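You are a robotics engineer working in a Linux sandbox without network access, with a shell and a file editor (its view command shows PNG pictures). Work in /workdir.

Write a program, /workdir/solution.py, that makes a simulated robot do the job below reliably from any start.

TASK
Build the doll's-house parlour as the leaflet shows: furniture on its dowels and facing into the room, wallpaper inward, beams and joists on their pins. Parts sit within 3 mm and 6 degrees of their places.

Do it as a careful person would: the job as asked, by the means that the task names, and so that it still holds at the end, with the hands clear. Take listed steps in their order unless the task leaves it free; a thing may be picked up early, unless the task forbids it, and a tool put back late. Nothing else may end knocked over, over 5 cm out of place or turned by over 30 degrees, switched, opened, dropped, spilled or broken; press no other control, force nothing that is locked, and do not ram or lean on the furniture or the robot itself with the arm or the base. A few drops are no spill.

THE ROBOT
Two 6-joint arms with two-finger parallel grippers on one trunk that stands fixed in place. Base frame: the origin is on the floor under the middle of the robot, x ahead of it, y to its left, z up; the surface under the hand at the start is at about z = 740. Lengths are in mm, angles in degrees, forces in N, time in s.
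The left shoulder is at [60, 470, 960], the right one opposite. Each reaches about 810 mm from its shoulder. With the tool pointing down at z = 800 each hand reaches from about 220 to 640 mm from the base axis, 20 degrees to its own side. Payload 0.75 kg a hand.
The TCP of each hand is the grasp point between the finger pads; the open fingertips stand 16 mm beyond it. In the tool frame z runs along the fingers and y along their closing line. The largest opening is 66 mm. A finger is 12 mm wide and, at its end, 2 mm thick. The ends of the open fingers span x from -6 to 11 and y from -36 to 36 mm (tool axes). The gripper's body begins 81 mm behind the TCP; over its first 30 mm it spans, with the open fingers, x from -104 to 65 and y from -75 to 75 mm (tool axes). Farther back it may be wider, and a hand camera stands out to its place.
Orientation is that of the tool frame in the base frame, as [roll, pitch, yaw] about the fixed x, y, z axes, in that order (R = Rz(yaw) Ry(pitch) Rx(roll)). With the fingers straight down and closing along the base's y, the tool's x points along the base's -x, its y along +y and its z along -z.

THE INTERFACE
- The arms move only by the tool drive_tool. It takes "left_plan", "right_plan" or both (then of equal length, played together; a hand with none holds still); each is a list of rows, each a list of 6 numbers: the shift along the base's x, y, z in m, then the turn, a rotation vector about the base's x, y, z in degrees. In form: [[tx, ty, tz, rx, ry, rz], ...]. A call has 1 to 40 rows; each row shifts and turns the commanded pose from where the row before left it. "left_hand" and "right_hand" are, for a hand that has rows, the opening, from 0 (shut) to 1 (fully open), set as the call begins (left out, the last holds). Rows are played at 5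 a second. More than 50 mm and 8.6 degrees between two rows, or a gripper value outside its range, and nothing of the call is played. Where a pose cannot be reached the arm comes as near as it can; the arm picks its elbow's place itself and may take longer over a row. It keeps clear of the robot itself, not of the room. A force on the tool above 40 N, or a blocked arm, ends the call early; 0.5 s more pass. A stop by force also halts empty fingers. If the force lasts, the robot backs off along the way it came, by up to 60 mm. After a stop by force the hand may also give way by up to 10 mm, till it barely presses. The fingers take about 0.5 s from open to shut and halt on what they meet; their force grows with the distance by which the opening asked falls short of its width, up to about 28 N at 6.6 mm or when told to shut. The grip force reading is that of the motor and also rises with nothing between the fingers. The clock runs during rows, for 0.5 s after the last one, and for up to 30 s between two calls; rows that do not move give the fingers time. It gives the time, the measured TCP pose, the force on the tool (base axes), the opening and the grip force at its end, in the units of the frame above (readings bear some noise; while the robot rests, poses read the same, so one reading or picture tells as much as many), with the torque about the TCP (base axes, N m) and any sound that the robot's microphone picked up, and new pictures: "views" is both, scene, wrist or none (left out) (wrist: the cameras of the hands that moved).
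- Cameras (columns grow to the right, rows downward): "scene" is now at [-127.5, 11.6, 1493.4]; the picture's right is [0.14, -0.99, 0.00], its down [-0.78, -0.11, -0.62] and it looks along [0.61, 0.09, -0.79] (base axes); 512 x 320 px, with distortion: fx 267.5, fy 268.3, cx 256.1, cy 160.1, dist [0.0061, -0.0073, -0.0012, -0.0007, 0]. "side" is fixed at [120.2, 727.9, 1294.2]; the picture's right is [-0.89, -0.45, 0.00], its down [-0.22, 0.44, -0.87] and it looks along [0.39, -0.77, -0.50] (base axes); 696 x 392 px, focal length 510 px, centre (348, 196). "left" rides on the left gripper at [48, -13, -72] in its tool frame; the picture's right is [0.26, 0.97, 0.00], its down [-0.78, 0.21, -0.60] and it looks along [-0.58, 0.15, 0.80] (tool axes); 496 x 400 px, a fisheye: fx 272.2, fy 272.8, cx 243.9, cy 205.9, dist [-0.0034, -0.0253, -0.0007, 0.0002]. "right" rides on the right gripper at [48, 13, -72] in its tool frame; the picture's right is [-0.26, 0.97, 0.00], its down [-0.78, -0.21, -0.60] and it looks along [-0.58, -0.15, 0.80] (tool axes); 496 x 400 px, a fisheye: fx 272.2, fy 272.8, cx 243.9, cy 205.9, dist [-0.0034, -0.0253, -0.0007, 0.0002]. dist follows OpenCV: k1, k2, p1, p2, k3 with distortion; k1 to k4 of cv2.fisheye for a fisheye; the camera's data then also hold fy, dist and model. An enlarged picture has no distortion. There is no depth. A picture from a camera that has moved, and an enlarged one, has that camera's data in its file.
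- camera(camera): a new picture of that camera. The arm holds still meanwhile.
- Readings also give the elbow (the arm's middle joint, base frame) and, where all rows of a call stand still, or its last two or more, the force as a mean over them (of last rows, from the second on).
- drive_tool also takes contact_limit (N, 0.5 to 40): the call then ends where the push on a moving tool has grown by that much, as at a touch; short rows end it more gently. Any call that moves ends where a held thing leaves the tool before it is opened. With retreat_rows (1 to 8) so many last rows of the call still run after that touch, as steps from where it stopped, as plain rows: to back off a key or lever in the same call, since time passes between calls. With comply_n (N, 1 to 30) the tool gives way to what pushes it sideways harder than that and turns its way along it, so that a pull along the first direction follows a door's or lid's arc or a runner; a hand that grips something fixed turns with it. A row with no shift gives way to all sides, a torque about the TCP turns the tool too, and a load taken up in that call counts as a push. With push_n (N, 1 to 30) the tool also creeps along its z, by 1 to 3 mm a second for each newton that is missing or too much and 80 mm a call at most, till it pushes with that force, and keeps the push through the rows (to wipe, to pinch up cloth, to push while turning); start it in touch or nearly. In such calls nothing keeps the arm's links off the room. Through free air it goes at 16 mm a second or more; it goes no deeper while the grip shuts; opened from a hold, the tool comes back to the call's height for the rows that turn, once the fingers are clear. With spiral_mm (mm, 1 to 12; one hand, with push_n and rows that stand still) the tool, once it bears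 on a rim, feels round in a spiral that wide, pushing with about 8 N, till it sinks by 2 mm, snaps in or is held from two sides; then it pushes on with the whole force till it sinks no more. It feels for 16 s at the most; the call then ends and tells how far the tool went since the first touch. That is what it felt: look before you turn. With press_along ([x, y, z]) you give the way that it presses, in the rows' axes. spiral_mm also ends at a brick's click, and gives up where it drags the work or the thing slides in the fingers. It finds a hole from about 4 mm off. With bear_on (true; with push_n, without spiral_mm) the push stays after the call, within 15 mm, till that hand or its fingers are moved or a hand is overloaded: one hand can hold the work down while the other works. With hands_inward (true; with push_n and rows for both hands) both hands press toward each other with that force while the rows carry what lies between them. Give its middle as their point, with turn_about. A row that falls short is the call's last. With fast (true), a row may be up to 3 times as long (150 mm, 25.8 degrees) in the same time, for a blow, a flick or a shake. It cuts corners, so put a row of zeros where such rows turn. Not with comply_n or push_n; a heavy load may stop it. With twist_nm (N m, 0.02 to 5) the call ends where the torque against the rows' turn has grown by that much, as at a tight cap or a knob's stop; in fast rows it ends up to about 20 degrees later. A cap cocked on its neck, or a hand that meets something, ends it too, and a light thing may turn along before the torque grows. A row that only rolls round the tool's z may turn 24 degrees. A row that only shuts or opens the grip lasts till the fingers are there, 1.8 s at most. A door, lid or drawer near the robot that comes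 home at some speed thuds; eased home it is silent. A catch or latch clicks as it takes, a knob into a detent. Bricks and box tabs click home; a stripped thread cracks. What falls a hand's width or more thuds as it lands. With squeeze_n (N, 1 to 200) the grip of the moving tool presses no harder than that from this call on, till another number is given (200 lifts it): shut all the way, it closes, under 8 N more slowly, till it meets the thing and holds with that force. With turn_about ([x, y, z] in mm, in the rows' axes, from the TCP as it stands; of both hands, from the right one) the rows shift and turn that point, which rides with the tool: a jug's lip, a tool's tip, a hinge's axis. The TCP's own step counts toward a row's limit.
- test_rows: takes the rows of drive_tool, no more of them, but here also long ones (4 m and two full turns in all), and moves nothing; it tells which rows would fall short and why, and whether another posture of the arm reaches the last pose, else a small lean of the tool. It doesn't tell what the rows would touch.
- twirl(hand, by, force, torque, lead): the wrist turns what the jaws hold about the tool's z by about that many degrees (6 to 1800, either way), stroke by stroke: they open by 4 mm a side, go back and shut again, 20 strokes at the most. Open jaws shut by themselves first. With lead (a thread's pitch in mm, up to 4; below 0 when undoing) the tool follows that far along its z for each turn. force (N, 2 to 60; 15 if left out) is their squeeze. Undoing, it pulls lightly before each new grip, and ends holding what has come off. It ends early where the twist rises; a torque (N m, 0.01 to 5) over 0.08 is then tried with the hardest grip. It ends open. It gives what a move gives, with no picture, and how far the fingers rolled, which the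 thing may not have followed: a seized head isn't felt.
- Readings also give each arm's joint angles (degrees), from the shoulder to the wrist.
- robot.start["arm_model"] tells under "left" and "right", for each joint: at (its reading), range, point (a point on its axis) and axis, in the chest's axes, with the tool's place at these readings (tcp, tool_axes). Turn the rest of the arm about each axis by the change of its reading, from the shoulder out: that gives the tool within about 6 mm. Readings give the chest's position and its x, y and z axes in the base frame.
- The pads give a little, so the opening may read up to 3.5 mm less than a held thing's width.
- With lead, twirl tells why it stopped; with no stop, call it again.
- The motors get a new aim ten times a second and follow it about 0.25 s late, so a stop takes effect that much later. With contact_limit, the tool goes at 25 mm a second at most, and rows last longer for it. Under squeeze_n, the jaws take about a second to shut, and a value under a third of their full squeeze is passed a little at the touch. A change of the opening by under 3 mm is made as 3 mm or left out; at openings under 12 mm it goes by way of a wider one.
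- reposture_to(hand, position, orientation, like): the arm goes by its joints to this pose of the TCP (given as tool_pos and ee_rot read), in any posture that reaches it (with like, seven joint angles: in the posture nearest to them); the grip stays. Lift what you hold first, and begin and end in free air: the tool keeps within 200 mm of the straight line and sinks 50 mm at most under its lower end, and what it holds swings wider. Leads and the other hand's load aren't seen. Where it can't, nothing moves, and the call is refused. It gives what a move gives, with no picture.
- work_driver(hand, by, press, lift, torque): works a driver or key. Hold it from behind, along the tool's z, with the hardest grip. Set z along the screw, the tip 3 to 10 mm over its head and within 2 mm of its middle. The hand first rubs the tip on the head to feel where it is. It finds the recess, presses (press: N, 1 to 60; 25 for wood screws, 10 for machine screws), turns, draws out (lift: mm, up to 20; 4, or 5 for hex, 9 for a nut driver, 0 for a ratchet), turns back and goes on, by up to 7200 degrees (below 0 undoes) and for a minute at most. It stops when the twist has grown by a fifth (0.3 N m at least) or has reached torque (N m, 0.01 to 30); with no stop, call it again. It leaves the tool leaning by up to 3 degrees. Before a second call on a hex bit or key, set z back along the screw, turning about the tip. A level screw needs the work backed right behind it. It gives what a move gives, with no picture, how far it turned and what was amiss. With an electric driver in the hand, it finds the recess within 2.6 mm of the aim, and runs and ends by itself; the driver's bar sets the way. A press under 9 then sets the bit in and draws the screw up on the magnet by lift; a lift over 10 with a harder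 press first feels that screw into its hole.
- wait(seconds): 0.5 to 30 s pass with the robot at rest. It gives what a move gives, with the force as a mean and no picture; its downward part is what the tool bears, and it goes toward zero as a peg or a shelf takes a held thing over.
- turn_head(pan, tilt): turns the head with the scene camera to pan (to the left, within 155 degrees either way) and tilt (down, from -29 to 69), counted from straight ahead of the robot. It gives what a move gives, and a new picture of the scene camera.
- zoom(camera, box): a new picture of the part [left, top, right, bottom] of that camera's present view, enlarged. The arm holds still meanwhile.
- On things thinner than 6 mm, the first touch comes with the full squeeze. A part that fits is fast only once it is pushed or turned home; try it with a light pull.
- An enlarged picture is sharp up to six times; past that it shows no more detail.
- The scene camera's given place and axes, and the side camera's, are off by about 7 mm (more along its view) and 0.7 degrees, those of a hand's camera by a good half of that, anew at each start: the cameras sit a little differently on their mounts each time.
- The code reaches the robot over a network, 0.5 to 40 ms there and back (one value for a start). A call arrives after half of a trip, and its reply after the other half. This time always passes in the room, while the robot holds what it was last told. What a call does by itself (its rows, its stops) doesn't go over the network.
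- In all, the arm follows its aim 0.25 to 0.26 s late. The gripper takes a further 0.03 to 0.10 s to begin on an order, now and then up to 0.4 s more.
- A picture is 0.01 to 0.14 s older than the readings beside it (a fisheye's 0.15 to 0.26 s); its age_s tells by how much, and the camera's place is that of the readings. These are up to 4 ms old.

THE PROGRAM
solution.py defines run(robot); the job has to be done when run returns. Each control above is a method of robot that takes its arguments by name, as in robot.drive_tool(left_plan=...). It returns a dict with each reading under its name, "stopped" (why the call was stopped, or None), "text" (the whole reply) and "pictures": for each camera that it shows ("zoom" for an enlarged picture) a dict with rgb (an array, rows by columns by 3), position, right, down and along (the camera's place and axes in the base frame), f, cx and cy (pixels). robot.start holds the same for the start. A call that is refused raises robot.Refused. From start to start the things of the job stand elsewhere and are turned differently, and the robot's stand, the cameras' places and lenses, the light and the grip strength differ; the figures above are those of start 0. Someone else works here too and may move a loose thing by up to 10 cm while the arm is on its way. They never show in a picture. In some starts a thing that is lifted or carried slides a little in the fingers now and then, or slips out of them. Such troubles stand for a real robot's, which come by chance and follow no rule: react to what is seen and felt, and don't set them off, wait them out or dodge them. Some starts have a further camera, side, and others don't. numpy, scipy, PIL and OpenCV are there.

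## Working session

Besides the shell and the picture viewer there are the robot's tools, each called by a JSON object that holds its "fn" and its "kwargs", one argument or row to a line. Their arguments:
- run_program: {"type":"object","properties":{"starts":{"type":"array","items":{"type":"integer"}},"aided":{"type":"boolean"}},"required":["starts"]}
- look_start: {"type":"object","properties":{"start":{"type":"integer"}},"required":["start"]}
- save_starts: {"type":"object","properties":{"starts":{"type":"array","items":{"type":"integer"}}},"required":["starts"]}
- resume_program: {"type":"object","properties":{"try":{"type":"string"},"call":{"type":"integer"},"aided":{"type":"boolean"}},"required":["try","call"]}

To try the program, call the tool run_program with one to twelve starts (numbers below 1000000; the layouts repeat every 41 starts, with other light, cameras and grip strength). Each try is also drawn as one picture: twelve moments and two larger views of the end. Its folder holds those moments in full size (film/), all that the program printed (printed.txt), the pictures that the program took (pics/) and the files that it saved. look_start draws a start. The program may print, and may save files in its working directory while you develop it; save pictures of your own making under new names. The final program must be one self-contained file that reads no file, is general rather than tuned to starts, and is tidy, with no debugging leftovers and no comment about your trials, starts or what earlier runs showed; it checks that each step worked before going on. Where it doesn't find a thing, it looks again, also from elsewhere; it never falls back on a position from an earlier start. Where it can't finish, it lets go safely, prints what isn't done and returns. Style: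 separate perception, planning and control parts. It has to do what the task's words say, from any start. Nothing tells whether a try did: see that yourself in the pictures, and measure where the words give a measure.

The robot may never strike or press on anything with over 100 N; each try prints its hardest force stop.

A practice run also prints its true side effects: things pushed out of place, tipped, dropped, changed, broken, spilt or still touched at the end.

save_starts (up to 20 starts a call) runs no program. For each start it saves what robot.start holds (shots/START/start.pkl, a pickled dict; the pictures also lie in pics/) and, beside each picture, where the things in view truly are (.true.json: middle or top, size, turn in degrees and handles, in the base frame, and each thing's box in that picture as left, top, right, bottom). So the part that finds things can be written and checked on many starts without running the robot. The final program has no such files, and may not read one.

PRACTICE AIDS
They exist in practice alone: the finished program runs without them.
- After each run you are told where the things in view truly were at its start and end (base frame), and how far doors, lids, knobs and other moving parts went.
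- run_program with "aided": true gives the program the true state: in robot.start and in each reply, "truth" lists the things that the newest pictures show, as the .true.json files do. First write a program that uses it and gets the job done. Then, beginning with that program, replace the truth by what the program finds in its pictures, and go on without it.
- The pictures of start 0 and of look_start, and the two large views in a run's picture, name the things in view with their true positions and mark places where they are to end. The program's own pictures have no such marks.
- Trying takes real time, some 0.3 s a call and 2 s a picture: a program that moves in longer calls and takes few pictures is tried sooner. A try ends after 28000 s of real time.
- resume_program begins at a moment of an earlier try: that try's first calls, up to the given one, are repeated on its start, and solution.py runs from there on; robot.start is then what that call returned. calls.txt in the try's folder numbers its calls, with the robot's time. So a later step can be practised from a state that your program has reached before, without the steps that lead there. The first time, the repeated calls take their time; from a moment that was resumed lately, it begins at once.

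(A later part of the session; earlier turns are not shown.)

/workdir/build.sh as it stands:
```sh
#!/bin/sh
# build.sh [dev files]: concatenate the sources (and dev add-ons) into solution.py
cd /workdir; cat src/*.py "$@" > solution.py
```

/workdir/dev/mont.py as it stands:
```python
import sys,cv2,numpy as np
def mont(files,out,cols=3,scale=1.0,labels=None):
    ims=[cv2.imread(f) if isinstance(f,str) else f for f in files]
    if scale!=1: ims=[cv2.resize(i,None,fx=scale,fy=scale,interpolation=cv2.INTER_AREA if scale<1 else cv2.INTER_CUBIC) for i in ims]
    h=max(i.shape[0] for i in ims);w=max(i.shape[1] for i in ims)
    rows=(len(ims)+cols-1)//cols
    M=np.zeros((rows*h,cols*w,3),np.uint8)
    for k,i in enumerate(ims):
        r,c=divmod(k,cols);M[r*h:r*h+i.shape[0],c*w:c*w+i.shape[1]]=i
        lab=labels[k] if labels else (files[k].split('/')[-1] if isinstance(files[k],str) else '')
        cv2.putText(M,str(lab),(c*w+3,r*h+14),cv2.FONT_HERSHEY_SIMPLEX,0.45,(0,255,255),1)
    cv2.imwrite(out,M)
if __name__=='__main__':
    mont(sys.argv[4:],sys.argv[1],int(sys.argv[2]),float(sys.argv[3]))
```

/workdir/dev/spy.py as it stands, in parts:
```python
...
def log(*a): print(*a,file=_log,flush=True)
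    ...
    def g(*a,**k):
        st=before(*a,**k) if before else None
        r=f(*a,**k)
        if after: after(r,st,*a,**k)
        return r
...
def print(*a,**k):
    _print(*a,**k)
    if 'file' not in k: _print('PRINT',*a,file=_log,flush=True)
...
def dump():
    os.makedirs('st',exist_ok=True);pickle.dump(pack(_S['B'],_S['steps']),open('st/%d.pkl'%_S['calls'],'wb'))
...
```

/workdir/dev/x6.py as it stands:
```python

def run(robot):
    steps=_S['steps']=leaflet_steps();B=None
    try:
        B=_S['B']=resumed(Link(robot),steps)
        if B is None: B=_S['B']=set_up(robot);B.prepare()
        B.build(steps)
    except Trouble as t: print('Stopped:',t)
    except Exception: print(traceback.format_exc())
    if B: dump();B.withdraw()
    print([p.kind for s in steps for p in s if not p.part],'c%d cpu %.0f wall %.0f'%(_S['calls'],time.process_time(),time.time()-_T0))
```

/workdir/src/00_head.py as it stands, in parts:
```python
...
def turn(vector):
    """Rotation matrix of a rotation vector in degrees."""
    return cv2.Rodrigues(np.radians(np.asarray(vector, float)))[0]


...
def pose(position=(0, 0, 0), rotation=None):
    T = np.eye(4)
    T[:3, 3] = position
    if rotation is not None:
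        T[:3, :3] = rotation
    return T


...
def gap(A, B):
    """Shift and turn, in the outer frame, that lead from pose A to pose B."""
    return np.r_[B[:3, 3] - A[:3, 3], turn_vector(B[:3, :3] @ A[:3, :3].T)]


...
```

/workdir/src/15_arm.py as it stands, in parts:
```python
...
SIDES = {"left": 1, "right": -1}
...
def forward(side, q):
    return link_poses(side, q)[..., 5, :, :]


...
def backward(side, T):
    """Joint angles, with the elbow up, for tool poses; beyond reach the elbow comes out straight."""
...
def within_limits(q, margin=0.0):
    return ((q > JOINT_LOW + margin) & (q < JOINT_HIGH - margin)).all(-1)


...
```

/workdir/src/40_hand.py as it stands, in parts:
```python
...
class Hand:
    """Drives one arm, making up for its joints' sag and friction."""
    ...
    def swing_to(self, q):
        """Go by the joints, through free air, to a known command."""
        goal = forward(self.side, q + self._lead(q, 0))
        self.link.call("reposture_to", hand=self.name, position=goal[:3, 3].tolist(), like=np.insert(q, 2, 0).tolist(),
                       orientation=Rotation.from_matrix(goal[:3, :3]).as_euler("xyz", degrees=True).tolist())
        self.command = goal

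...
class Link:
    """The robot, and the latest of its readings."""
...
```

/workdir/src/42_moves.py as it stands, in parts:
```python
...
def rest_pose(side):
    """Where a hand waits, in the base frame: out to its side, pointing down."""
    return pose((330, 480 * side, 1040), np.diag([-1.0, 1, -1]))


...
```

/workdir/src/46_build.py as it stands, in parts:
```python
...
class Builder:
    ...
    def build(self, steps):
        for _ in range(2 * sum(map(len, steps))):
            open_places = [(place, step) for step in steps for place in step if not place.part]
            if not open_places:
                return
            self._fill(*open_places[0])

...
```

```bash
cd /workdir; cat > dev/lg.sh <<'E'
#!/bin/sh
# lg.sh RUN START
cd /workdir; cat runs/$1_start$2/log.txt | cut -c1-190 | grep -v "^  File\|^    ~\|^    r=f" | sed 's/np.float64//g; s/  */ /g; s/\[ /[/g; s/ \]/]/g'
E
cat > dev/res.sh <<'E'
#!/bin/sh
# res.sh RUN START CALL
cd /workdir; echo "$1_start$2 $3" > dev/resume.txt; ./build.sh dev/spy.py dev/state.py dev/x6.py
E
dev/lg.sh 023 0 | grep -v "measure#\|look " | sed -n 1,110p
```

```text
 SEARCH table (array([-180. , -203.1, 16.5]), 'lean 0 yaw -7') c9
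 SEARCH fireplace (array([-123.9, -101. , 25.9]), 'lean 0 yaw 46') c10
 SEARCH clock (array([-92.4, -352. , 42.5]), 'lean 0 yaw -90') c11
 SEARCH armchair (array([-116.1, -230.9, 21.9]), 'lean 0 yaw -165') c12
 SEARCH dresser (array([-118.1, -418.8, 29.4]), 'lean 0 yaw 26') c13
 travel l err [-2.15 -2.82 0.94 0.14 0.08 -0.45] q [43. 30. 72. -6. 54. 15.] t 49 c14
 open l 40 -> 39.9 grip 0.0 F [0.2 -0.6 0.5]
 open l 18 -> 18.1 grip 0.0 F [1.3 -0.4 -0.2]
 travel l err [2.93 1.75 -0.29 -0.31 -0.15 0.46] q [31. 16. 95. 29. 44. -58.] t 56 c17
 travel r err [-1.61 0.76 0.83 0. 0.17 0.21] q [46. 33. 66. -8. 57. 20.] t 64 c19
 open r 40 -> 39.9 grip 0.1 F [0.8 1.8 1.4]
 open r 18 -> 18.1 grip 0.1 F [2.2 3.4 0.8]
 travel r err [0.38 0.13 -0.32 -0.16 -0.05 0.1] q [36. 19. 91. 27. 42. -49.] t 71 c22
PART fireplace c23 cpu 43 wall 80
 plan fireplace 13.2 ['r w56 at[0 0 50] tilt50 az-44'] PARK [-140. -120. 0.] 2.4s
 score joist [-36. -275. 12.] head 0.00
 score armchair [-116. -231. 22.] head 0.00
 travel r err [1.7 -1.09 -1.37 0.12 0.05 0.16] q [65. 59. 52. -47. 88. 120.] t 86 c29
 locate fireplace free 2.05 2 d [0.09 -0.25 0.03 -0.23 -0.47 0.06]
 glide r by [9. -8.8 -12.6] err [-0.15 -0.17 -1.86 -0.01 0.26 0.07] F [2.6 4.4 -1.] op 65.9
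 glide r by [7.7 -7.9 -7.] err [0.25 -0.48 0.21 0.1 -0. 0.01] F [1.5 2.1 -0.6] op 65.9
 open r 0 -> 54.8 grip 28.0 F [1. 1. 0.7]
 open r 0 -> 54.8 grip 27.7 F [0.9 0.8 0.2]
 closed right 56.0 54.8 c34
 glide r by [-2.2 2.2 30.5] err [1.08 -2.03 0.75 -0.06 0.04 -0.31] F [-2.2 -2. 0.3] op 54.8
 locate fireplace held 1.74 2 d [0.38 -0.29 1.6 -0.08 -0.05 0.15]
 plan fireplace 11.0 ['r w56 at[0 -1 49] tilt51 az-45'] PARK [-140. -120. 0.] 0.7s
 travel r err [2.1 -0.05 -1.01 -0.07 -0.07 -0.2] q [32. 34. 105. 78. 40. -120.] t 106 c37
 locate fireplace held 2.61 2 d [0.11 0.09 -0.17 0.28 0.13 0.46]
 glide r by [1. 2.3 -14.2] err [1.83 -1.07 2.68 0.24 0.04 -0.24] F [0.7 0.4 2.5] op 54.8
 open r 63.0 -> 63.0 grip 0.0 F [1. -0.1 -2.2]
 glide r by [-0.3 -27.7 27.] err [-1.31 0.23 1.71 0.32 0.08 -0.16] F [1.2 0.7 -0.6] op 63.0
 locate fireplace free 3.40 2 d [1.18 -1.34 -0.16 0.34 0.09 0.09]
 plan fireplace 6.1 ['l w56 at[0 0 50] tilt60 az-90'] 0.2s
 score joist [-36. -275. 12.] head 0.06
 score armchair [-116. -231. 22.] wrist 0.09
 score armchair [-116. -231. 22.] head 0.02
 travel l err [-1.35 0.11 -1.53 0.04 0.12 -0.03] q [47. 52. 74. 82. 37. -111.] t 123 c46
 locate fireplace free 3.88 2 d [-0.05 -0.1 0.21 -0.6 -0.02 -0.54]
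 glide l by [2.1 -17.2 -7.7] err [4.76 0.91 -0.11 -0.2 -0.15 0.42] F [2.6 -2.3 -0.5] op 65.9
 glide l by [-4.5 -12.5 -7.3] err [0.1 0.32 -1.2 0.1 0.22 0.01] F [0.9 -1.4 -0.2] op 65.9
 open l 0 -> 54.8 grip 28.0 F [0.5 -0.1 -0.5]
 open l 0 -> 54.8 grip 28.4 F [0.1 -0.6 0.5]
 closed left 56.0 54.8 c51
 glide l by [0.1 3.5 30.] err [-0.39 -0.24 1.45 -0. -0.19 -0.14] F [-0.9 0.6 0.1] op 54.8
 locate fireplace held 1.99 2 d [0.85 -1.7 -4.6 -2.17 -0.61 -1.06]
 plan fireplace 5.2 ['l w56 at[0 1 54] tilt61 az-92'] 0.0s
 fit fireplace [52. 0. 18.] c53
 travel l err [-0.55 -0.93 -3.32 0.2 0.44 -0.11] q [51. 68. 35. -60. 50. 79.] t 143 c54
 locate fireplace held 1.55 2 d [10.22 0.52 2.55 17.24 1.06 -177.46]
PRINT Trying again: the fireplace has shifted in the fingers
RECOVER c55
 open r 66.0 -> 65.9 grip 0.1 F [-1.3 -0.6 -0.5]
 score post [-145. 246. 69.] head 0.03
 score post [-145. 298. 69.] head 0.00
 score post [-145. 350. 69.] head 0.00
 plan fireplace 13.5 ['l w56 at[0 -1 53] tilt57 az1', 'r w14 at[-21 2 24] tilt100 az-90', 'l w56 at[0 -6 54] tilt60 az0'] 0.4s
 travel l err [-0.26 2.07 0.96 -0.04 0.25 0.] q [37. 47. 66. 49. 67. -59.] t 157 c60
 TEXT ["right hand out of reach, approached as far as the arm can: row 33 (row 33: the arm would meet the robot's body; short by 24.0 mm and 0.0 degrees)"]
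 travel r err [-35.93 -3.07 45.24 0.02 0.11 0.05] q [83. 40. 88. -84. 67. -47.] t 164 c61
 locate fireplace held 0.71 2 d [-1.04 0.17 -0.81 0.35 0.72 -1.08]
 glide r by [56.4 7.6 -48.3] err [-33.92 -2.38 39.11 -0.24 0.09 0.17] F [-0.2 -0.5 -0.6] op 27.9
 glide r by [46.6 1.2 -42.7] err [-18.35 -2.24 20.9 -0.01 0.21 -0.23] F [1.2 0.6 -0.8] op 27.9
 glide r by [18.9 0.7 -20.] err [-12. -2.26 15.7 0.05 0.12 -0.15] F [1.1 0.5 -1.2] op 27.9
 glide r by [11.8 2.6 -15.7] err [-9.23 -1.15 9.51 -0.02 0.32 0.05] F [0.5 2.1 -2.] op 27.9
 open r 0 -> 13.0 grip 28.0 F [-0.1 2. -0.3]
 open r 0 -> 13.0 grip 28.1 F [0.7 0.9 0.]
 closed right 13.8 13.0 c68
 open l 62.0 -> 61.9 grip 0.0 F [0.5 -0.4 0.2]
 glide l by [13.5 30.2 30.5] err [0.21 -2.11 1.7 -0.22 -0.1 0.03] F [1.9 -1.9 0.1] op 61.9
 locate fireplace held 3.78 3 d [-1.09 3.64 -1.09 -85.53 15.35 -157.56]
 plan fireplace 9.7 ['r w14 at[34 1 29] tilt72 az4', 'l w17 at[-24 0 23] tilt40 az-54'] 0.2s
 TEXT ["right hand out of reach, approached as far as the arm can: row 2 (row 2: the arm would meet the robot's body; short by 6.0 mm and 0.0 degrees)"]
 TEXT ["right hand out of reach, approached as far as the arm can: row 1 (row 1: the arm would meet the robot's body; short by 15.0 mm and 5.0 degrees)"]
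 travel r err [-94.83 108.89 9.1 14.33 41.03 -136.39] q [81. 44. 85. -84. 67. -46.] t 187 c75
PRINT Trying again: no clear way for the left hand
RECOVER c75
 open l 66.0 -> 65.9 grip 0.1 F [-0.4 0.7 -0.7]
 plan fireplace 9.7 ['r w14 at[34 1 29] tilt72 az3', 'l w17 at[-24 0 23] tilt40 az-54'] 0.2s
 TEXT ["right hand out of reach, approached as far as the arm can: row 1 (row 1: the arm would meet the robot's body; short by 12.0 mm and 8.0 degrees)"]
 TEXT ["right hand out of reach, approached as far as the arm can: row 1 (row 1: the arm would meet the robot's body; short by 9.0 mm and 6.0 degrees)"]
 travel r err [-95.15 105.3 10.1 14.59 41.07 -137.28] q [81. 43. 85. -83. 67. -46.] t 196 c81
PRINT Trying again: no clear way for the left hand
RECOVER c81
 plan fireplace 9.7 ['r w14 at[34 1 29] tilt71 az2', 'l w17 at[-24 0 23] tilt40 az-54'] 0.2s
 TEXT ["right hand out of reach, approached as far as the arm can: row 1 (row 1: the arm would meet the robot's body; short by 11.0 mm and 8.0 degrees)"]
 TEXT ["right hand out of reach, approached as far as the arm can: row 1 (row 1: the arm would meet the robot's body; short by 11.0 mm and 8.0 degrees)"]
 travel r err [-95.05 105.39 10.62 14.64 41.17 -137.26] q [81. 43. 85. -83. 67. -46.] t 200 c85
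PRINT Trying again: no clear way for the left hand
RECOVER c85
 plan fireplace 9.7 ['r w14 at[34 1 29] tilt71 az2', 'l w17 at[-24 0 23] tilt40 az-54'] 0.2s
 TEXT ["right hand out of reach, approached as far as the arm can: row 1 (row 1: the arm would meet the robot's body; short by 11.0 mm and 8.0 degrees)"]
 TEXT ["right hand out of reach, approached as far as the arm can: row 1 (row 1: the arm would meet the robot's body; short by 11.0 mm and 8.0 degrees)"]
 travel r err [-95.19 105.44 11.13 14.69 41.24 -137.29] q [81. 43. 85. -83. 67. -46.] t 204 c89
PRINT Trying again: no clear way for the left hand
RECOVER c89
 plan fireplace 9.7 ['r w14 at[34 1 29] tilt71 az2', 'l w17 at[-24 0 23] tilt40 az-54'] 0.2s
 TEXT ["right hand out of reach, approached as far as the arm can: row 1 (row 1: the arm would meet the robot's body; short by 11.0 mm and 8.0 degrees)"]
 TEXT ["right hand out of reach, approached as far as the arm can: row 1 (row 1: the arm would meet the robot's body; short by 11.0 mm and 8.0 degrees)"]
 travel r err [-95.18 105.46 11.62 14.74 41.3 -137.28] q [81. 43. 85. -83. 67. -46.] t 207 c93
PRINT Trying again: no clear way for the left hand
RECOVER c93
 plan fireplace 9.7 ['r w14 at[34 1 29] tilt71 az2', 'l w17 at[-24 0 23] tilt40 az-54'] 0.2s
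 TEXT ["right hand out of reach, approached as far as the arm can: row 1 (row 1: the arm would meet the robot's body; short by 11.0 mm and 8.0 degrees)"]
 TEXT ["right hand out of reach, approached as far as the arm can: row 1 (row 1: the arm would meet the robot's body; short by 11.0 mm and 8.0 degrees)"]
 travel r err [-95.09 105.53 12.12 14.77 41.35 -137.26] q [81. 43. 85. -83. 67. -46.] t 210 c97
PRINT Trying again: no clear way for the left hand
PRINT Stopped: no clear way for the left hand
 TEXT ["right hand out of reach, approached as far as the arm can: row 1 (row 1: the arm would meet the robot's body; short by 7.0 mm and 8.0 degrees)"]
 TEXT ['heard: thud', 'stopped in row 22 (right hand): the held thing left the tool; the commanded pose is now the measured one']
```

View /workdir/runs/023_start0/film.png

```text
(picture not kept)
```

```bash
cd /workdir && dev/lg.sh 023 24 | grep "PART\|plan \|ENGAGE\|LOWER\|CIRCLE\|FITTED\|PRINT\|RECOVER\|SEARCH\|TEXT\|closed" | cut -c1-150
```

```text
 SEARCH table (array([-176.1, -136.1, 16.6]), 'lean 0 yaw 0') c9
 SEARCH fireplace (array([-163.9, -219.1, 25.8]), 'lean 0 yaw 103') c10
 SEARCH clock (array([-92.4, -352. , 42.5]), 'lean 0 yaw -89') c11
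 SEARCH armchair (array([-101.9, -245.9, 22.1]), 'lean 1 yaw -172') c12
 SEARCH dresser (array([-149. , -360. , 39.4]), 'lean 0 yaw 173') c13
PART fireplace c23 cpu 28 wall 61
 plan fireplace 2.8 ['r w18 at[0 0 50] tilt50 az-77'] 1.3s
 closed right 17.9 17.1 c34
 plan fireplace 0.1 ['r w18 at[0 0 50] tilt51 az-78'] 0.1s
 ENGAGE fireplace True [0.84 -0.22 2.13 0.3 -0.13 -0.15] e0 s0 l0 c47
 LOWER fireplace True [0.44 0.04 -0.2 -0.38 0.17 0.07] c50
 FITTED fireplace [0.15 0.09 -0.4] lean 0.1 t 112 c55
PART dresser c55 cpu 40 wall 123
 plan dresser 9.4 ['r w47 at[1 0 73] tilt60 az-84'] 1.7s
 closed right 47.2 46.2 c66
 plan dresser 3.7 ['r w47 at[1 0 73] tilt60 az-84'] 0.4s
 TEXT ['heard: thud', 'stopped in row 6 (right hand): the held thing left the tool; the commanded pose is now the measured one']
PRINT Trying again: the right arm stopped: stopped in row 6 (right hand): the held thing left the tool; the commanded pose is now the measured one
RECOVER c70
 SEARCH dresser (array([-190.4, -391.5, 9.]), 'lean 90 yaw 154') c79
 plan dresser 2.9 ['r w46 at[0 0 72] tilt40 az64'] 1.0s
 closed right 46.0 45.3 c89
 plan dresser 0.0 ['r w46 at[0 1 73] tilt40 az61'] 0.3s
 ENGAGE dresser True [0.17 -0.11 1.37 0.17 -0.06 -0.01] e0 s0 l0 c107
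 LOWER dresser True [0.23 0.2 -0.07 -0.05 0.87 -0.05] c110
 FITTED dresser [0.03 -0.27 -0.45] lean 0.1 t 213 c115
PART clock c115 cpu 61 wall 239
 plan clock 0.1 ['r w11 at[0 0 36] tilt20 az91'] 0.5s
 closed right 11.4 10.8 c126
 plan clock -1.4 ['r w11 at[0 0 35] tilt20 az90'] 0.1s
 CIRCLE (0.8, 3) from [2.8 0.87 5.74] to [2.14 0.3 5.71]
 CIRCLE (3, 5.5) from [2.14 0.3 5.71] to [0.14 0.25 0.09]
 ENGAGE clock True [0.14 0.25 0.59 0.17 -0.22 0.06] e0 s0 l0 c141
 LOWER clock True [-0.04 0.14 0.43 0.25 -0.21 0.5] c144
 FITTED clock [-0.21 0.23 0.03] lean 0.1 t 268 c149
PART table c149 cpu 71 wall 305
 plan table 4.8 ['r w42 at[0 0 26] tilt20 az91'] 1.7s
 closed right 42.0 40.3 c161
 plan table 1.4 ['r w42 at[0 0 28] tilt20 az90'] 1.1s
 ENGAGE table True [-0.18 -0.45 0.1 -0.23 0.18 -0.09] e0 s0 l0 c174
 LOWER table True [0.43 0.35 -0.02 -0.19 0.11 -0.2] c177
 FITTED table [0.21 0.52 -0.17] lean 0.5 t 323 c182
PART armchair c182 cpu 84 wall 365
 plan armchair 0.6 ['r w34 at[0 0 19] tilt1 az-149'] 0.5s
 closed right 33.6 32.9 c193
 plan armchair -1.0 ['r w34 at[0 1 19] tilt0 az-62'] 0.2s
 ENGAGE armchair True [-0.83 -0.54 0.37 -0.06 0.18 -0.03] e0 s0 l0 c206
 LOWER armchair True [0.17 0.17 0.01 0.16 -0.16 0.13] c209
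 FITTED armchair [0.21 0.25 0.15] lean 0.4 t 377 c214
PART post c214 cpu 96 wall 423
 plan post 0.9 ['l w18 at[0 0 100] tilt70 az1'] 1.3s
 plan post 0.9 ['l w18 at[0 0 100] tilt70 az2'] 1.2s
 plan post 0.9 ['l w18 at[0 0 100] tilt70 az1'] 1.0s
 plan post 0.9 ['l w18 at[0 0 100] tilt70 az-88'] 0.7s
 TEXT ["left hand out of reach, approached as far as the arm can: row 2 (row 2: the arm would meet the robot's body; short by 12.0 mm and 0.0 degrees)
 TEXT ["left hand out of reach, approached as far as the arm can: row 9 (row 9: the arm would meet the robot's body; short by 5.0 mm and 0.0 degrees)"
 TEXT ["left hand out of reach, approached as far as the arm can: row 12 (row 12: the arm would meet the robot's body; short by 5.0 mm and 0.0 degrees
 TEXT ["left hand out of reach, approached as far as the arm can: row 12 (row 12: the arm would meet the robot's body; short by 5.0 mm and 0.0 degrees
 TEXT ["left hand out of reach, approached as far as the arm can: row 12 (row 12: the arm would meet the robot's body; short by 3.0 mm and 0.0 degrees
PRINT Trying again: the fingers missed the post
RECOVER c228
 plan post 0.9 ['l w18 at[0 0 100] tilt70 az1'] 1.2s
 plan post 0.9 ['l w18 at[0 0 100] tilt70 az2'] 1.2s
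 plan post 0.9 ['l w18 at[0 0 100] tilt70 az1'] 1.2s
 plan post 0.9 ['l w18 at[0 0 100] tilt70 az-88'] 0.9s
 TEXT ["left hand out of reach, approached as far as the arm can: row 2 (row 2: the arm would meet the robot's body; short by 12.0 mm and 0.0 degrees)
 TEXT ["left hand out of reach, approached as far as the arm can: row 9 (row 9: the arm would meet the robot's body; short by 3.0 mm and 0.0 degrees)"
 TEXT ["left hand out of reach, approached as far as the arm can: row 11 (row 11: the arm would meet the robot's body; short by 4.0 mm and 0.0 degrees
 TEXT ["left hand out of reach, approached as far as the arm can: row 13 (row 13: the arm would meet the robot's body; short by 5.0 mm and 0.0 degrees
 TEXT ["left hand out of reach, approached as far as the arm can: row 14 (row 14: the arm would meet the robot's body; short by 6.0 mm and 0.0 degrees
PRINT Trying again: the fingers missed the post
RECOVER c247
 plan post 0.9 ['l w18 at[0 0 100] tilt71 az1'] 1.2s
 plan post 0.9 ['l w18 at[0 0 100] tilt70 az2'] 1.2s
 plan post 0.9 ['l w18 at[0 0 100] tilt70 az1'] 1.1s
 plan post 0.9 ['l w18 at[0 0 100] tilt70 az-88'] 0.8s
 TEXT ["left hand out of reach, approached as far as the arm can: row 2 (row 2: the arm would meet the robot's body; short by 11.0 mm and 0.0 degrees)
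 TEXT ["left hand out of reach, approached as far as the arm can: row 10 (row 10: the arm would meet the robot's body; short by 5.0 mm and 0.0 degrees
 TEXT ["left hand out of reach, approached as far as the arm can: row 12 (row 12: the arm would meet the robot's body; short by 5.0 mm and 0.0 degrees
 TEXT ["left hand out of reach, approached as far as the arm can: row 12 (row 12: the arm would meet the robot's body; short by 5.0 mm and 0.0 degrees
 TEXT ["left hand out of reach, approached as far as the arm can: row 14 (row 14: the arm would meet the robot's body; short by 3.0 mm and 0.0 degrees
PRINT Trying again: the fingers missed the post
RECOVER c264
 plan post 0.9 ['l w18 at[0 0 100] tilt70 az1'] 1.3s
 plan post 0.9 ['l w18 at[0 0 100] tilt70 az2'] 1.2s
 plan post 0.9 ['l w18 at[0 0 100] tilt70 az1'] 1.1s
 plan post 0.9 ['l w18 at[0 0 100] tilt70 az-88'] 0.8s
 TEXT ["left hand out of reach, approached as far as the arm can: row 2 (row 2: the arm would meet the robot's body; short by 14.0 mm and 0.0 degrees)
 TEXT ["left hand out of reach, approached as far as the arm can: row 10 (row 10: the arm would meet the robot's body; short by 5.0 mm and 0.0 degrees
 closed left 17.5 17.1 c279
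 plan post -0.6 ['l w18 at[0 -12 111] tilt70 az2'] 0.3s
 CIRCLE (0.8, 3) from [0.98 -2.99 6.58] to [-3.45 -5.56 5.82]
 CIRCLE (3, 5.5) from [-3.45 -5.56 5.82] to [-2.75 -7.02 5.92]
 ENGAGE post False [-2.75 -7.02 10.92 -0.3 -0.56 -0.64] e0 s0 l0 c297
 CIRCLE (0.8, 3) from [-0.75 -5.31 6.31] to [0.32 -1.31 6.59]
 CIRCLE (3, 5.5) from [0.32 -1.31 6.59] to [0.19 1.55 1.17]
 ENGAGE post True [0.19 1.55 6.17 0.36 -0.05 0.19] e0 s0 l0 c307
 LOWER post True [-0.2 -0. 0.64 0.01 0.27 0.87] c310
 FITTED post [-0.47 0.01 0.3] lean 0.3 t 616 c315
PART post c315 cpu 143 wall 652
 plan post 0.1 ['r w18 at[0 0 55] tilt50 az92'] 1.1s
 plan post 3.9 ['l w18 at[0 0 55] tilt60 az1', 'r w18 at[0 0 100] tilt30 az-180'] 1.2s
 plan post 3.9 ['l w18 at[0 0 55] tilt60 az-88', 'r w18 at[0 0 100] tilt30 az90'] 1.2s
 closed right 17.5 17.1 c327
 plan post -1.4 ['r w18 at[2 0 54] tilt50 az90'] 0.4s
 ENGAGE post True [0.13 -0.41 6.2 0.01 -0.01 0.04] e0 s0 l0 c340
 LOWER post True [0.62 0.42 -0.31 0.13 0.02 0.23] c343
 FITTED post [0.57 0.43 -0.23] lean 0.1 t 678 c348
PART post c348 cpu 158 wall 741
 plan post 0.1 ['l w18 at[0 0 48] tilt20 az91'] 1.1s
 plan post 3.9 ['l w18 at[0 0 92] tilt80 az-88', 'r w18 at[0 0 55] tilt80 az90'] 1.1s
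 plan post 0.1 ['l w18 at[0 0 48] tilt20 az-88'] 1.0s
 plan post 3.0 ['r w18 at[0 0 100] tilt70 az91'] 1.0s
 closed left 17.5 17.1 c359
 plan post -1.4 ['l w18 at[-1 0 48] tilt21 az-88'] 0.7s
 CIRCLE (0.8, 3) from [1.02 -2.56 5.26] to [-0.03 -1.42 -0.82]
 ENGAGE post True [-0.03 -1.42 4.18 -0.07 -0.16 0.03] e0 s0 l0 c372
 LOWER post True [0.27 -0.81 0.15 1.55 0.27 -0.23] c375
 FITTED post [0.1 -0.37 -0.1] lean 0.1 t 734 c380
PART post c380 cpu 173 wall 824
 plan post 3.4 ['r w18 at[0 0 100] tilt70 az91'] 1.0s
 closed right 17.5 17.1 c391
 plan post -1.1 ['r w18 at[1 0 99] tilt71 az90'] 0.7s
 ENGAGE post True [0.59 0.64 5.96 0.02 -0.09 -0.08] e0 s0 l0 c407
 LOWER post True [0.55 -0.29 -0.55 -0.41 0.33 -0.06] c410
 FITTED post [0.61 -0.26 -0.53] lean 0.0 t 794 c415
PART long wall c415 cpu 186 wall 898
 plan long wall 6.1 ['l w4 at[-26 0 99] tilt40 az-92', 'r w4 at[13 0 105] tilt50 az90'] 1.8s
 closed left 4.0 3.1 c428
 plan long wall 5.4 ['l w4 at[-28 0 97] tilt41 az-93', 'r w4 at[13 0 105] tilt50 az90'] 1.2s
 closed right 4.0 3.1 c439
 plan long wall 0.7 ['r w4 at[14 0 108] tilt31 az118'] 1.0s
 ENGAGE long wall True [0.44 -1.93 102.41 0.03 0.05 0.02] e0 s0 l0 c459
 LOWER long wall True [0.84 0.48 -0.11 -0.09 0.67 -0.03] c462
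 FITTED long wall [1.08 0.93 -0.14] lean 0.0 t 896 c467
PART window wall c467 cpu 206 wall 1030
 plan window wall 2.7 ['l w4 at[0 0 105] tilt39 az-88'] 2.0s
 closed left 4.0 2.8 c477
 plan window wall 0.6 ['l w4 at[-2 0 104] tilt41 az-93'] 1.3s
 ENGAGE window wall True [0.91 0.24 106.07 -0.07 -0.14 -0.15] e0 s0 l0 c492
 LOWER window wall True [0.65 0.24 -0.11 0.84 -0.14 0.2] c495
 FITTED window wall [0.37 0.3 -0.28] lean 0.1 t 956 c500
PART door wall c500 cpu 220 wall 1107
 plan door wall 4.4 ['l w4 at[-40 0 47] tilt70 az-90', 'r w4 at[0 0 99] tilt30 az-0'] 2.1s
 closed left 4.0 2.8 c511
 plan door wall 3.9 ['l w4 at[-40 0 47] tilt70 az-89', 'r w4 at[0 0 99] tilt20 az-0'] 1.4s
PRINT Trying again: the door wall lies otherwise than was thought
RECOVER c516
 plan door wall 4.7 ['l w4 at[44 1 51] tilt41 az-44', 'r w4 at[8 0 99] tilt0 az180'] 1.5s
 closed right 4.0 2.8 c527
 plan door wall 0.6 ['r w4 at[-7 0 99] tilt24 az128'] 1.3s
 CIRCLE (0.8, 3) from [1.58 1.01 5.42] to [-1.86 -0.4 0.48]
 ENGAGE door wall True [-1.86 -0.4 104.48 0.06 -0. 0.1] e0 s0 l0 c551
 LOWER door wall True [0.18 0.45 -1.43 -0.1 -0.02 -0.05] c554
 FITTED door wall [0.45 0.21 -1.21] lean 0.1 t 1078 c559
PART beam c559 cpu 244 wall 1246
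 plan beam 4.8 ['r w18 at[10 0 8] tilt40 az90'] 3.3s
 plan beam 4.3 ['r w18 at[-10 0 8] tilt1 az4'] 1.8s
 plan beam 4.8 ['r w18 at[10 0 8] tilt40 az89'] 1.4s
 plan beam 4.2 ['r w18 at[10 0 8] tilt0 az-163'] 1.8s
 closed right 18.0 17.1 c569
 plan beam 0.6 ['r w18 at[10 0 8] tilt39 az89'] 1.2s
 ENGAGE beam True [0.72 -0.52 6.29 -0.18 -0.03 -0.09] e0 s0 l0 c584
 LOWER beam True [0.83 0.46 -0.02 -0.19 0.06 0.05] c587
 FITTED beam [0.48 -0.29 -0.] lean 0.5 t 1138 c592
PART beam c592 cpu 261 wall 1314
 plan beam 4.3 ['r w18 at[-10 0 8] tilt1 az4'] 1.6s
 closed right 18.0 17.1 c601
 plan beam 0.6 ['r w18 at[-11 0 10] tilt1 az-2'] 1.5s
 ENGAGE beam True [-0.46 -0.06 2.98 -0.02 0.08 0.07] e0 s0 l0 c616
 LOWER beam True [0.4 0.41 -0.15 0.04 -0.36 0.17] c619
 FITTED beam [0.14 0.25 -0.02] lean 0.6 t 1188 c624
PART joist c624 cpu 272 wall 1374
 plan joist 4.8 ['r w13 at[-8 0 8] tilt40 az89'] 2.9s
 plan joist 4.6 ['r w13 at[-8 0 12] tilt10 az-89'] 2.5s
 plan joist 4.7 ['r w13 at[-8 0 8] tilt40 az90'] 2.9s
 plan joist 4.7 ['r w13 at[8 0 12] tilt10 az88'] 2.4s
 closed right 13.0 11.8 c633
 plan joist 0.5 ['r w13 at[-9 0 7] tilt40 az90'] 2.8s
 ENGAGE joist True [0.42 1.04 5.21 0.11 -0.13 0.3] e0 s0 l0 c648
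 LOWER joist True [1.67 1.11 0.14 -0.81 -0.38 0.3] c651
 FITTED joist [0.09 0.65 -0.02] lean 0.5 t 1255 c656
PART joist c656 cpu 293 wall 1457
 plan joist 4.7 ['r w13 at[8 0 12] tilt10 az88'] 2.2s
 closed right 13.0 11.8 c665
 plan joist 1.3 ['r w13 at[7 0 11] tilt9 az93'] 2.0s
 ENGAGE joist True [1.72 1.04 4.83 0.16 -0.19 0.06] e0 s0 l0 c678
 LOWER joist False [4.25 2.26 0.96 0.25 -0.19 -0.05] c684
 ENGAGE joist True [0.99 0.62 1.41 -0.06 0.03 0.08] e0 s0 l0 c691
 LOWER joist False [4.14 2.16 1.03 0.45 -0.28 0.2] c697
 ENGAGE joist True [0.38 0.84 2.13 0.07 -0.15 -0.11] e0 s0 l0 c705
 LOWER joist True [1.74 0.56 0.91 0.21 -0.26 -0.04] c708
 FITTED joist [0.42 0.57 0.66] lean 1.0 t 1331 c713
PRINT [] c715 cpu 311 wall 1590
```

```bash
cd /workdir && dev/lg.sh 023 0 | grep -n "measure#" | sed -n 45,75p | cut -c1-170; ls runs/023_start0 runs/023_start0/ov | head -30 | tr '\n' ' '
```

```text
48: measure#45 armchair d [-1.78 -1.44 -0.11 -1.58 0.68 -4.11] ('sh 0.60', [71]) [0.58 0.29 0.68 0.58 0.69 0.53] at [-116.86 -232.35 -0.11] lean 1.7 yaw 104.1
49: measure#46 armchair d [-0.64 -1.14 -0.06 -0.26 0.23 -16.17] ('sh 0.80', [104]) [0.57 0.28 0.68 0.44 0.64 0.43] at [-116.21 -231.01 -0.06] lean 0.4 yaw -165.1
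50: measure#47 armchair d [-1.25 -1.38 0.03 -0.98 -0.13 -3.36] ('sh 0.56', [73]) [0.58 0.29 0.68 0.59 0.88 0.56] at [-116.33 -232.29 0.03] lean 1.0 yaw -75.2
52: measure#48 dresser d [-0.69 0.08 -0.08 -0.19 0.12 2.23] ('sh 0.67', [101]) [0.59 0.43 0.67 0.24 0.3 0.41] at [-118.16 -418.94 -10.08] lean 0.2 yaw 25.9
53: measure#49 dresser d [0.53 -1.35 0.04 -0.18 0.29 2.46] ('sh 0.50', [79]) [0.59 0.43 0.67 0.24 0.32 0.49] at [-118.1 -418.54 68.94] lean 179.7 yaw -153.9
54: measure#50 dresser d [1.26 0.99 -0.04 0.13 0.4 1.21] ('sh 0.42', [64]) [0.6 0.44 0.67 0.28 0.38 0.37] at [-119.67 -414.6 68.87] lean 179.6 yaw -172.4
55: measure#51 dresser d [0. 0. 0. 0. 0. 0.] None None at [-81.64 -459.33 13.] lean 90.0 yaw 140.0
56: measure#52 dresser d [-3.1 -1.51 -0.34 -1.11 0.99 2.68] ('sh 0.45', [58]) [0.6 0.45 0.67 0.31 0.47 0.71] at [-113.16 -409.34 -2.37] lean 14.6 yaw 39.3
57: measure#53 dresser d [0.75 -1.98 0.52 -2.15 2.17 1.96] ('sh 0.39', [59]) [0.59 0.44 0.67 0.26 0.39 0.68] at [-133.99 -421.17 74.28] lean 168.6 yaw -144.2
58: measure#54 dresser d [-1.63 -0.48 0.18 0.17 -1.69 2.06] ('sh 0.42', [62]) [0.59 0.45 0.67 0.28 0.35 0.7] at [-119.97 -413.74 -2.93] lean 15.7 yaw 38.8
77: measure#55 fireplace d [0.09 -0.25 0.03 -0.23 -0.47 0.06] ('sh 0.87', [318]) [0.5 0.62 0.4 0.2 0.21 0.37] at [-123.84 -101.43 0.02] lean 0.7 yaw 45.9
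80: measure#56 fireplace d [0.21 -0.16 0.05 -0.23 -0.09 -0.2] ('sh 0.88', [376]) [0.38 0.49 0.25 0.18 0.19 0.32] at [-123.63 -101.59 0.08] lean 1.0 yaw 45.7
82: measure#57 fireplace d [-0.23 0.25 -0.02 0.3 0.3 0.05] ('sh 0.85', [409]) [0.31 0.41 0.19 0.16 0.17 0.27] at [-123.86 -101.35 0.05] lean 0.6 yaw 45.8
87: measure#58 fireplace d [0.38 -0.29 1.6 -0.08 -0.05 0.15] ('sh 0.85', [391]) [0.43 0.57 0.32 0.18 0.17 0.26] at [-124.74 -101.48 33.] lean 0.7 yaw 45.4
88: measure#59 fireplace d [-5.26 5.29 1.07 6.2 6.31 0.12] ('sh 0.85', [391]) [0.45 0.58 0.32 0.18 0.17 0.26] at [-124.73 -101.5 33.01] lean 0.7 yaw 45.4
89: measure#60 fireplace d [6. -5.87 0.89 -6.39 -6.43 0.15] ('sh 0.85', [392]) [0.42 0.55 0.32 0.18 0.17 0.26] at [-124.76 -101.47 33.01] lean 0.6 yaw 45.4
94: measure#61 fireplace d [0.11 0.09 -0.17 0.28 0.13 0.46] ('sh 0.76', [364, 71]) [0.17 0.21 0.2 0.17 0.17 0.2] at [-141.51 -122.37 11.19] lean 0.5 yaw -179.4
95: measure#62 fireplace d [0.11 0.1 6.76 0.29 0.14 0.48] ('sh 0.75', [364, 70]) [0.17 0.21 0.21 0.18 0.17 0.2] at [-141.5 -122.36 11.11] lean 0.5 yaw -179.3
96: measure#63 fireplace d [-0.11 -0.49 0.08 0.92 0.12 0.13] ('sh 0.41', [168, 75]) [0.17 0.21 0.21 0.18 0.18 0.22] at [-141.72 -122.95 11.44] lean 0.8 yaw 0.3
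97: measure#64 fireplace d [0.18 -0.4 -5.6 -0.63 -0.01 -0.62] ('sh 0.56', [266, 56]) [0.18 0.21 0.21 0.2 0.18 0.22] at [-141.13 -122.58 57.55] lean 179.0 yaw -0.5
102: measure#65 fireplace d [1.18 -1.34 -0.16 0.34 0.09 0.09] ('sh 0.79', [297, 132]) [0.16 0.2 0.2 0.17 0.15 0.19] at [-138.82 -121.34 -0.16] lean 0.3 yaw -179.9
110: measure#66 fireplace d [-0.05 -0.1 0.21 -0.6 -0.02 -0.54] ('sh 0.75', [268, 122]) [0.16 0.23 0.18 0.18 0.15 0.2] at [-138.88 -121.45 0.05] lean 0.3 yaw 179.5
111: measure#67 fireplace d [-0.35 -2.43 0.59 -1.07 -0.01 -0.71] ('sh 0.67', [292, 94]) [0.16 0.23 0.18 0.18 0.16 0.24] at [-139.17 -123.77 0.42] lean 0.7 yaw -0.6
112: measure#68 fireplace d [-0.08 0.18 0.26 -1.17 0.08 -0.55] ('sh 0.54', [213, 108]) [0.16 0.22 0.18 0.18 0.16 0.21] at [-138.82 -121.47 51.9] lean 179.1 yaw 179.5
113: measure#69 fireplace d [-0.09 0.36 0.27 -0.91 -0.11 -0.6] ('sh 0.57', [210, 110]) [0.16 0.22 0.18 0.17 0.16 0.21] at [-138.83 -121.29 51.91] lean 179.4 yaw -0.5
116: measure#70 fireplace d [-0.37 0.15 -0. -0.53 0.22 -1.55] ('sh 0.68', [305]) [0.21 0.66 0.23 0.22 0.18 0.31] at [-139.25 -121.3 0.05] lean 0.8 yaw 178.0
118: measure#71 fireplace d [0.58 0.13 -0.03 0.09 0.26 -0.03] ('sh 0.64', [242]) [0.21 0.54 0.17 0.26 0.17 0.3] at [-138.67 -121.17 0.01] lean 0.9 yaw 178.0
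123: measure#72 fireplace d [0.85 -1.7 -4.6 -2.17 -0.61 -1.06] ('sh 0.70', [261, 123]) [0.2 0.24 0.22 0.17 0.18 0.2] at [-137.88 -119.76 26.93] lean 3.0 yaw 176.7
124: measure#73 fireplace d [1.2 6.06 1.6 6.79 -1.05 -1.06] ('sh 0.71', [276, 118]) [0.2 0.24 0.23 0.17 0.17 0.2] at [-137.83 -119.79 26.84] lean 3.0 yaw 176.7
125: measure#74 fireplace d [0.91 -1.7 2.28 -2.17 -0.61 -1.05] ('sh 0.69', [258, 118]) [0.2 0.24 0.23 0.17 0.18 0.2] at [-137.82 -119.77 26.81] lean 3.0 yaw 176.7
126: measure#75 fireplace d [0.17 0.1 -0.41 -1.27 -0.63 -0.52] ('sh 0.46', [183, 77]) [0.21 0.24 0.23 0.21 0.2 0.25] at [-138.45 -117.28 82.92] lean 177.9 yaw -2.7
runs/023_start0: calls.txt film film.png log.txt ov pics printed.txt solution.py st  runs/023_start0/ov: 001.jpg 002.jpg 003.jpg 004.jpg 005.jpg 006.jpg 007.jpg 008.jpg 009.jpg 010.jpg 011.jpg 012.jpg 013.jpg 014.jpg 015.jpg 016.jpg 017.jpg 018.jpg 
```

```bash
cd /workdir && dev/lg.sh 023 0 | sed -n '126,140p' | cut -c1-170; dev/lg.sh 023 0 | grep -A8 "closed right 13.8" | cut -c1-170; dev/lg.sh 023 0 | grep -B6 "3.78 3" | cut -c1-170; python3 dev/mont.py v/a.png 1 0.85 runs/023_start0/ov/07[679].jpg
```

```text
 measure#75 fireplace d [0.17 0.1 -0.41 -1.27 -0.63 -0.52] ('sh 0.46', [183, 77]) [0.21 0.24 0.23 0.21 0.2 0.25] at [-138.45 -117.28 82.92] lean 177.9 yaw -2.7
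 locate fireplace held 1.99 2 d [0.85 -1.7 -4.6 -2.17 -0.61 -1.06]
 plan fireplace 5.2 ['l w56 at[0 1 54] tilt61 az-92'] 0.0s
 fit fireplace [52. 0. 18.] c53
 travel l err [-0.55 -0.93 -3.32 0.2 0.44 -0.11] q [51. 68. 35. -60. 50. 79.] t 143 c54
 look l [0.48 -0.39 -0.02 -0.13 0.07 0.26] sd [0.37 0.53 0.36 0.09 0.13 0.14]
 measure#76 fireplace d [-2.42 -0.16 -1.5 -0.11 7.54 -0.48] ('sh 0.55', [203]) [0.74 0.32 0.36 0.2 0.34 0.34] at [48.97 -1.41 32.63] lean 8.1 yaw -90.3
 measure#77 fireplace d [10.22 0.52 2.55 0.56 -12.13 1.68] ('sh 0.63', [281]) [0.74 0.32 0.36 0.17 0.22 0.35] at [61.61 -0.73 36.68] lean 11.6 yaw 91.9
 measure#78 fireplace d [5.64 -0. -1.96 -0.06 6.49 0.85] ('sh 0.53', [217]) [0.74 0.32 0.36 0.2 0.45 0.41] at [57.49 -1.31 83.97] lean 173.0 yaw -89.0
 measure#79 fireplace d [-0.16 0.02 4.19 -0.33 1.22 -0.59] ('sh 0.39', [176]) [0.74 0.32 0.36 0.21 0.32 0.34] at [51.7 -1.29 90.12] lean 178.3 yaw 89.6
 locate fireplace held 1.55 2 d [10.22 0.52 2.55 17.24 1.06 -177.46]
PRINT Trying again: the fireplace has shifted in the fingers
RECOVER c55
 open r 66.0 -> 65.9 grip 0.1 F [-1.3 -0.6 -0.5]
 score post [-145. 246. 69.] head 0.03
 closed right 13.8 13.0 c68
 open l 62.0 -> 61.9 grip 0.0 F [0.5 -0.4 0.2]
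 glide l by [13.5 30.2 30.5] err [0.21 -2.11 1.7 -0.22 -0.1 0.03] F [1.9 -1.9 0.1] op 61.9
 measure#85 fireplace d [-1.07 -0.18 -1.66 -0.42 -0.5 1.37] ('sh 0.54', [42, 46, 185]) [0.19 0.21 0.25 0.24 0.15 0.23] at [-156.43 1.29 71.2] lean 28.4 yaw 6.0
 measure#86 fireplace d [-1.09 3.64 -1.09 0.3 -0.23 -0.11] ('sh 0.71', [89, 47, 204]) [0.19 0.2 0.25 0.16 0.13 0.15] at [-156.45 5.11 71.77] lean 28.8 yaw -175.1
 measure#87 fireplace d [-0.93 -0.06 5.13 -0.15 -0.63 1.58] ('sh 0.55', [42, 48, 189]) [0.19 0.21 0.26 0.23 0.15 0.22] at [-156.29 1.41 70.99] lean 28.3 yaw 6.4
 measure#88 fireplace d [-1.32 2.69 -1. 0.77 -0.61 0.96] ('sh 0.50', [39, 33, 185]) [0.2 0.21 0.25 0.21 0.14 0.21] at [-131.96 -0.12 117.18] lean 151.5 yaw -173.8
 locate fireplace held 3.78 3 d [-1.09 3.64 -1.09 -85.53 15.35 -157.56]
 plan fireplace 9.7 ['r w14 at[34 1 29] tilt72 az4', 'l w17 at[-24 0 23] tilt40 az-54'] 0.2s
 open l 62.0 -> 61.9 grip 0.0 F [0.5 -0.4 0.2]
 glide l by [13.5 30.2 30.5] err [0.21 -2.11 1.7 -0.22 -0.1 0.03] F [1.9 -1.9 0.1] op 61.9
 measure#85 fireplace d [-1.07 -0.18 -1.66 -0.42 -0.5 1.37] ('sh 0.54', [42, 46, 185]) [0.19 0.21 0.25 0.24 0.15 0.23] at [-156.43 1.29 71.2] lean 28.4 yaw 6.0
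 measure#86 fireplace d [-1.09 3.64 -1.09 0.3 -0.23 -0.11] ('sh 0.71', [89, 47, 204]) [0.19 0.2 0.25 0.16 0.13 0.15] at [-156.45 5.11 71.77] lean 28.8 yaw -175.1
 measure#87 fireplace d [-0.93 -0.06 5.13 -0.15 -0.63 1.58] ('sh 0.55', [42, 48, 189]) [0.19 0.21 0.26 0.23 0.15 0.22] at [-156.29 1.41 70.99] lean 28.3 yaw 6.4
 measure#88 fireplace d [-1.32 2.69 -1. 0.77 -0.61 0.96] ('sh 0.50', [39, 33, 185]) [0.2 0.21 0.25 0.21 0.14 0.21] at [-131.96 -0.12 117.18] lean 151.5 yaw -173.8
 locate fireplace held 3.78 3 d [-1.09 3.64 -1.09 -85.53 15.35 -157.56]
```

View /workdir/v/a.png

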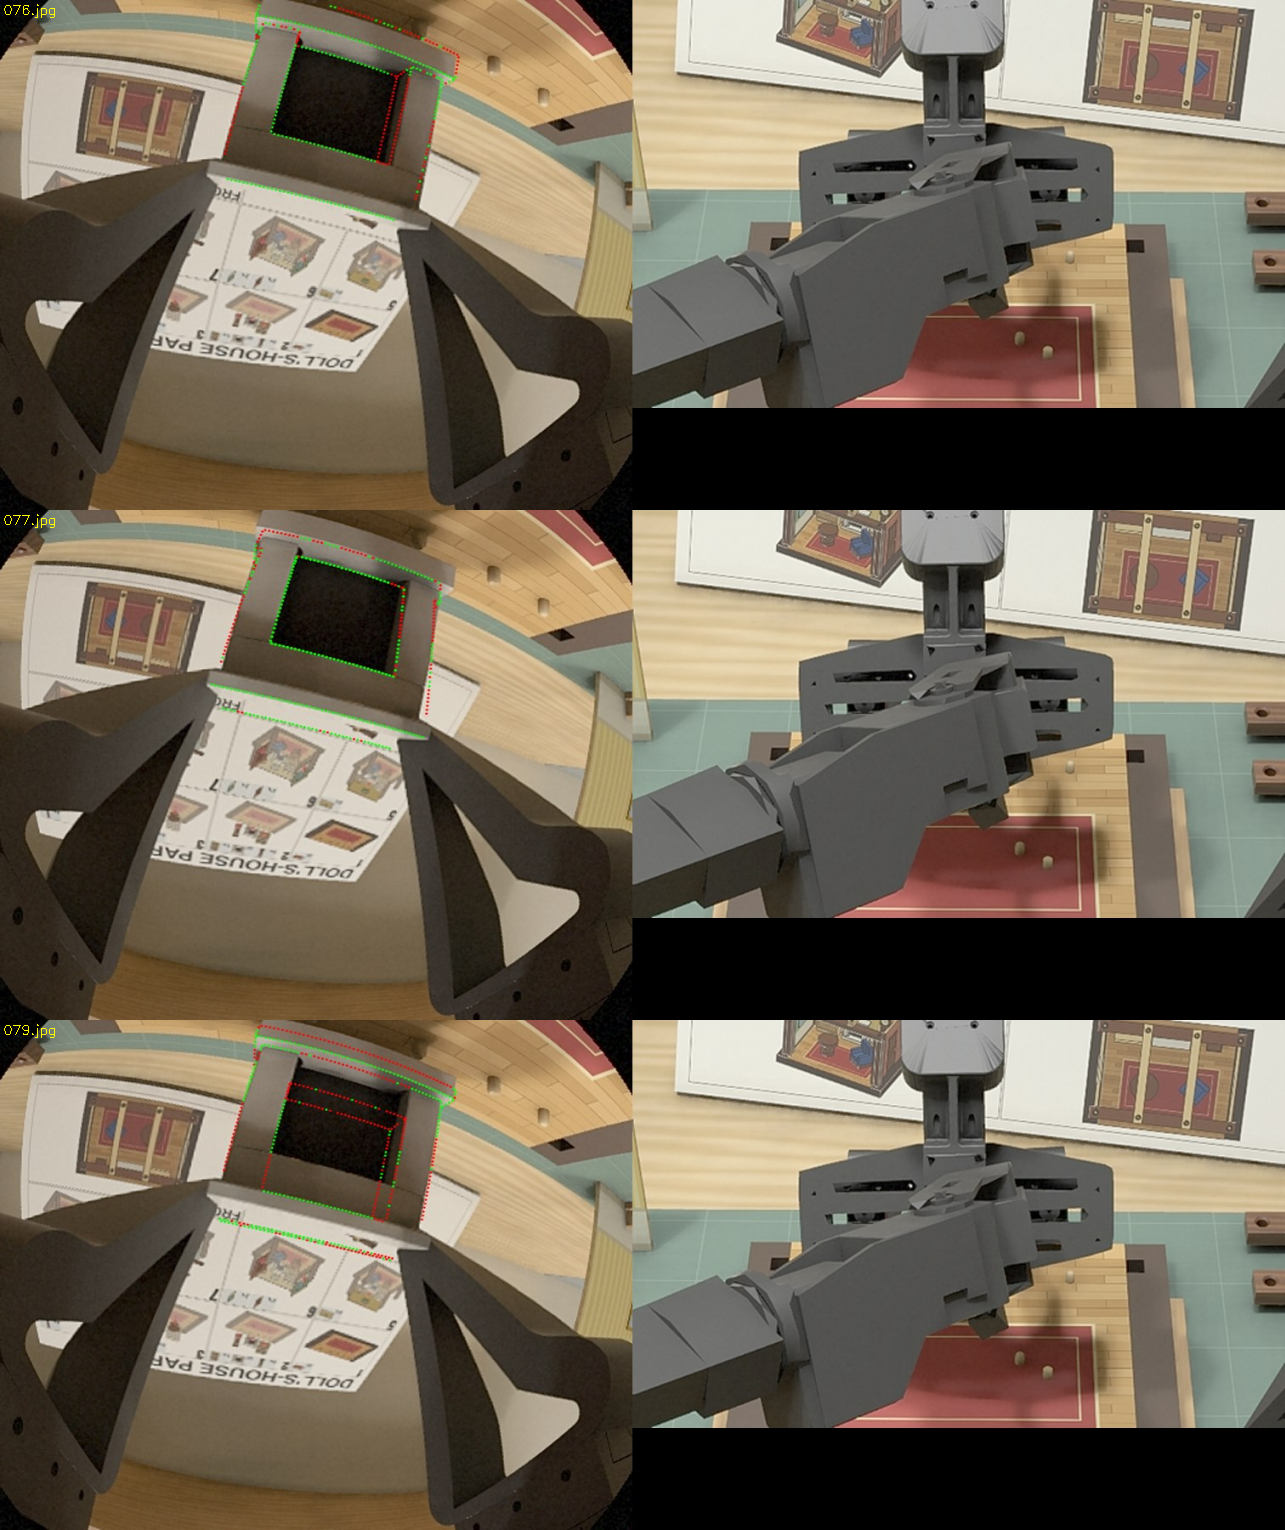

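```bash
cd /workdir && cat > dev/b1.py <<'E'

def run(robot):
    import pickle,re
    link=Link(robot);hands=[Hand(link,n) for n in SIDES];link.listeners+=[h.read for h in hands]
    for h in hands: h.swing_to(backward(h.side,rest_pose(h.side)))
    h=hands[0];T0=h.command;out=[];rng=np.random.default_rng(0)
    while len(out)<260:
        R=turn(rng.uniform(-180,180)*Z)@turn(-rng.uniform(0,105)*Y)@np.diag([-1.,1,-1])@turn(rng.uniform(-180,180)*Z)
        W=np.array([330,rng.uniform(-100,560),rng.uniform(800,1120)]);Ts=np.array([pose(W-7*k*X+199.8*R[:,2],R) for k in range(36)])
        q=backward(1,Ts);ok=within_limits(q,2)
        if not ok[:28].all() or Ts[0,2,3]<760 or np.abs(np.diff(q,axis=0)).max()>12: continue
        qs=np.linspace(h.q,q[0],5)[1:];way=[T0]+list(forward(1,qs))+list(Ts[1:ok.sum()])
        rows=[[*(g[:3]/1000).tolist(),*g[3:].tolist()] for g in (gap(a,b) for a,b in zip(way,way[1:]))]
        try: t=robot.test_rows(left_plan=rows)['text']
        except robot.Refused as e: t='REF '+str(e)
        out.append((np.array(way[1:]),t))
    pickle.dump(out,open('probe.pkl','wb'))
    for o in out[:4]: print(o[1][:600])
E
./build.sh dev/b1.py
```

```text
(no output)
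```

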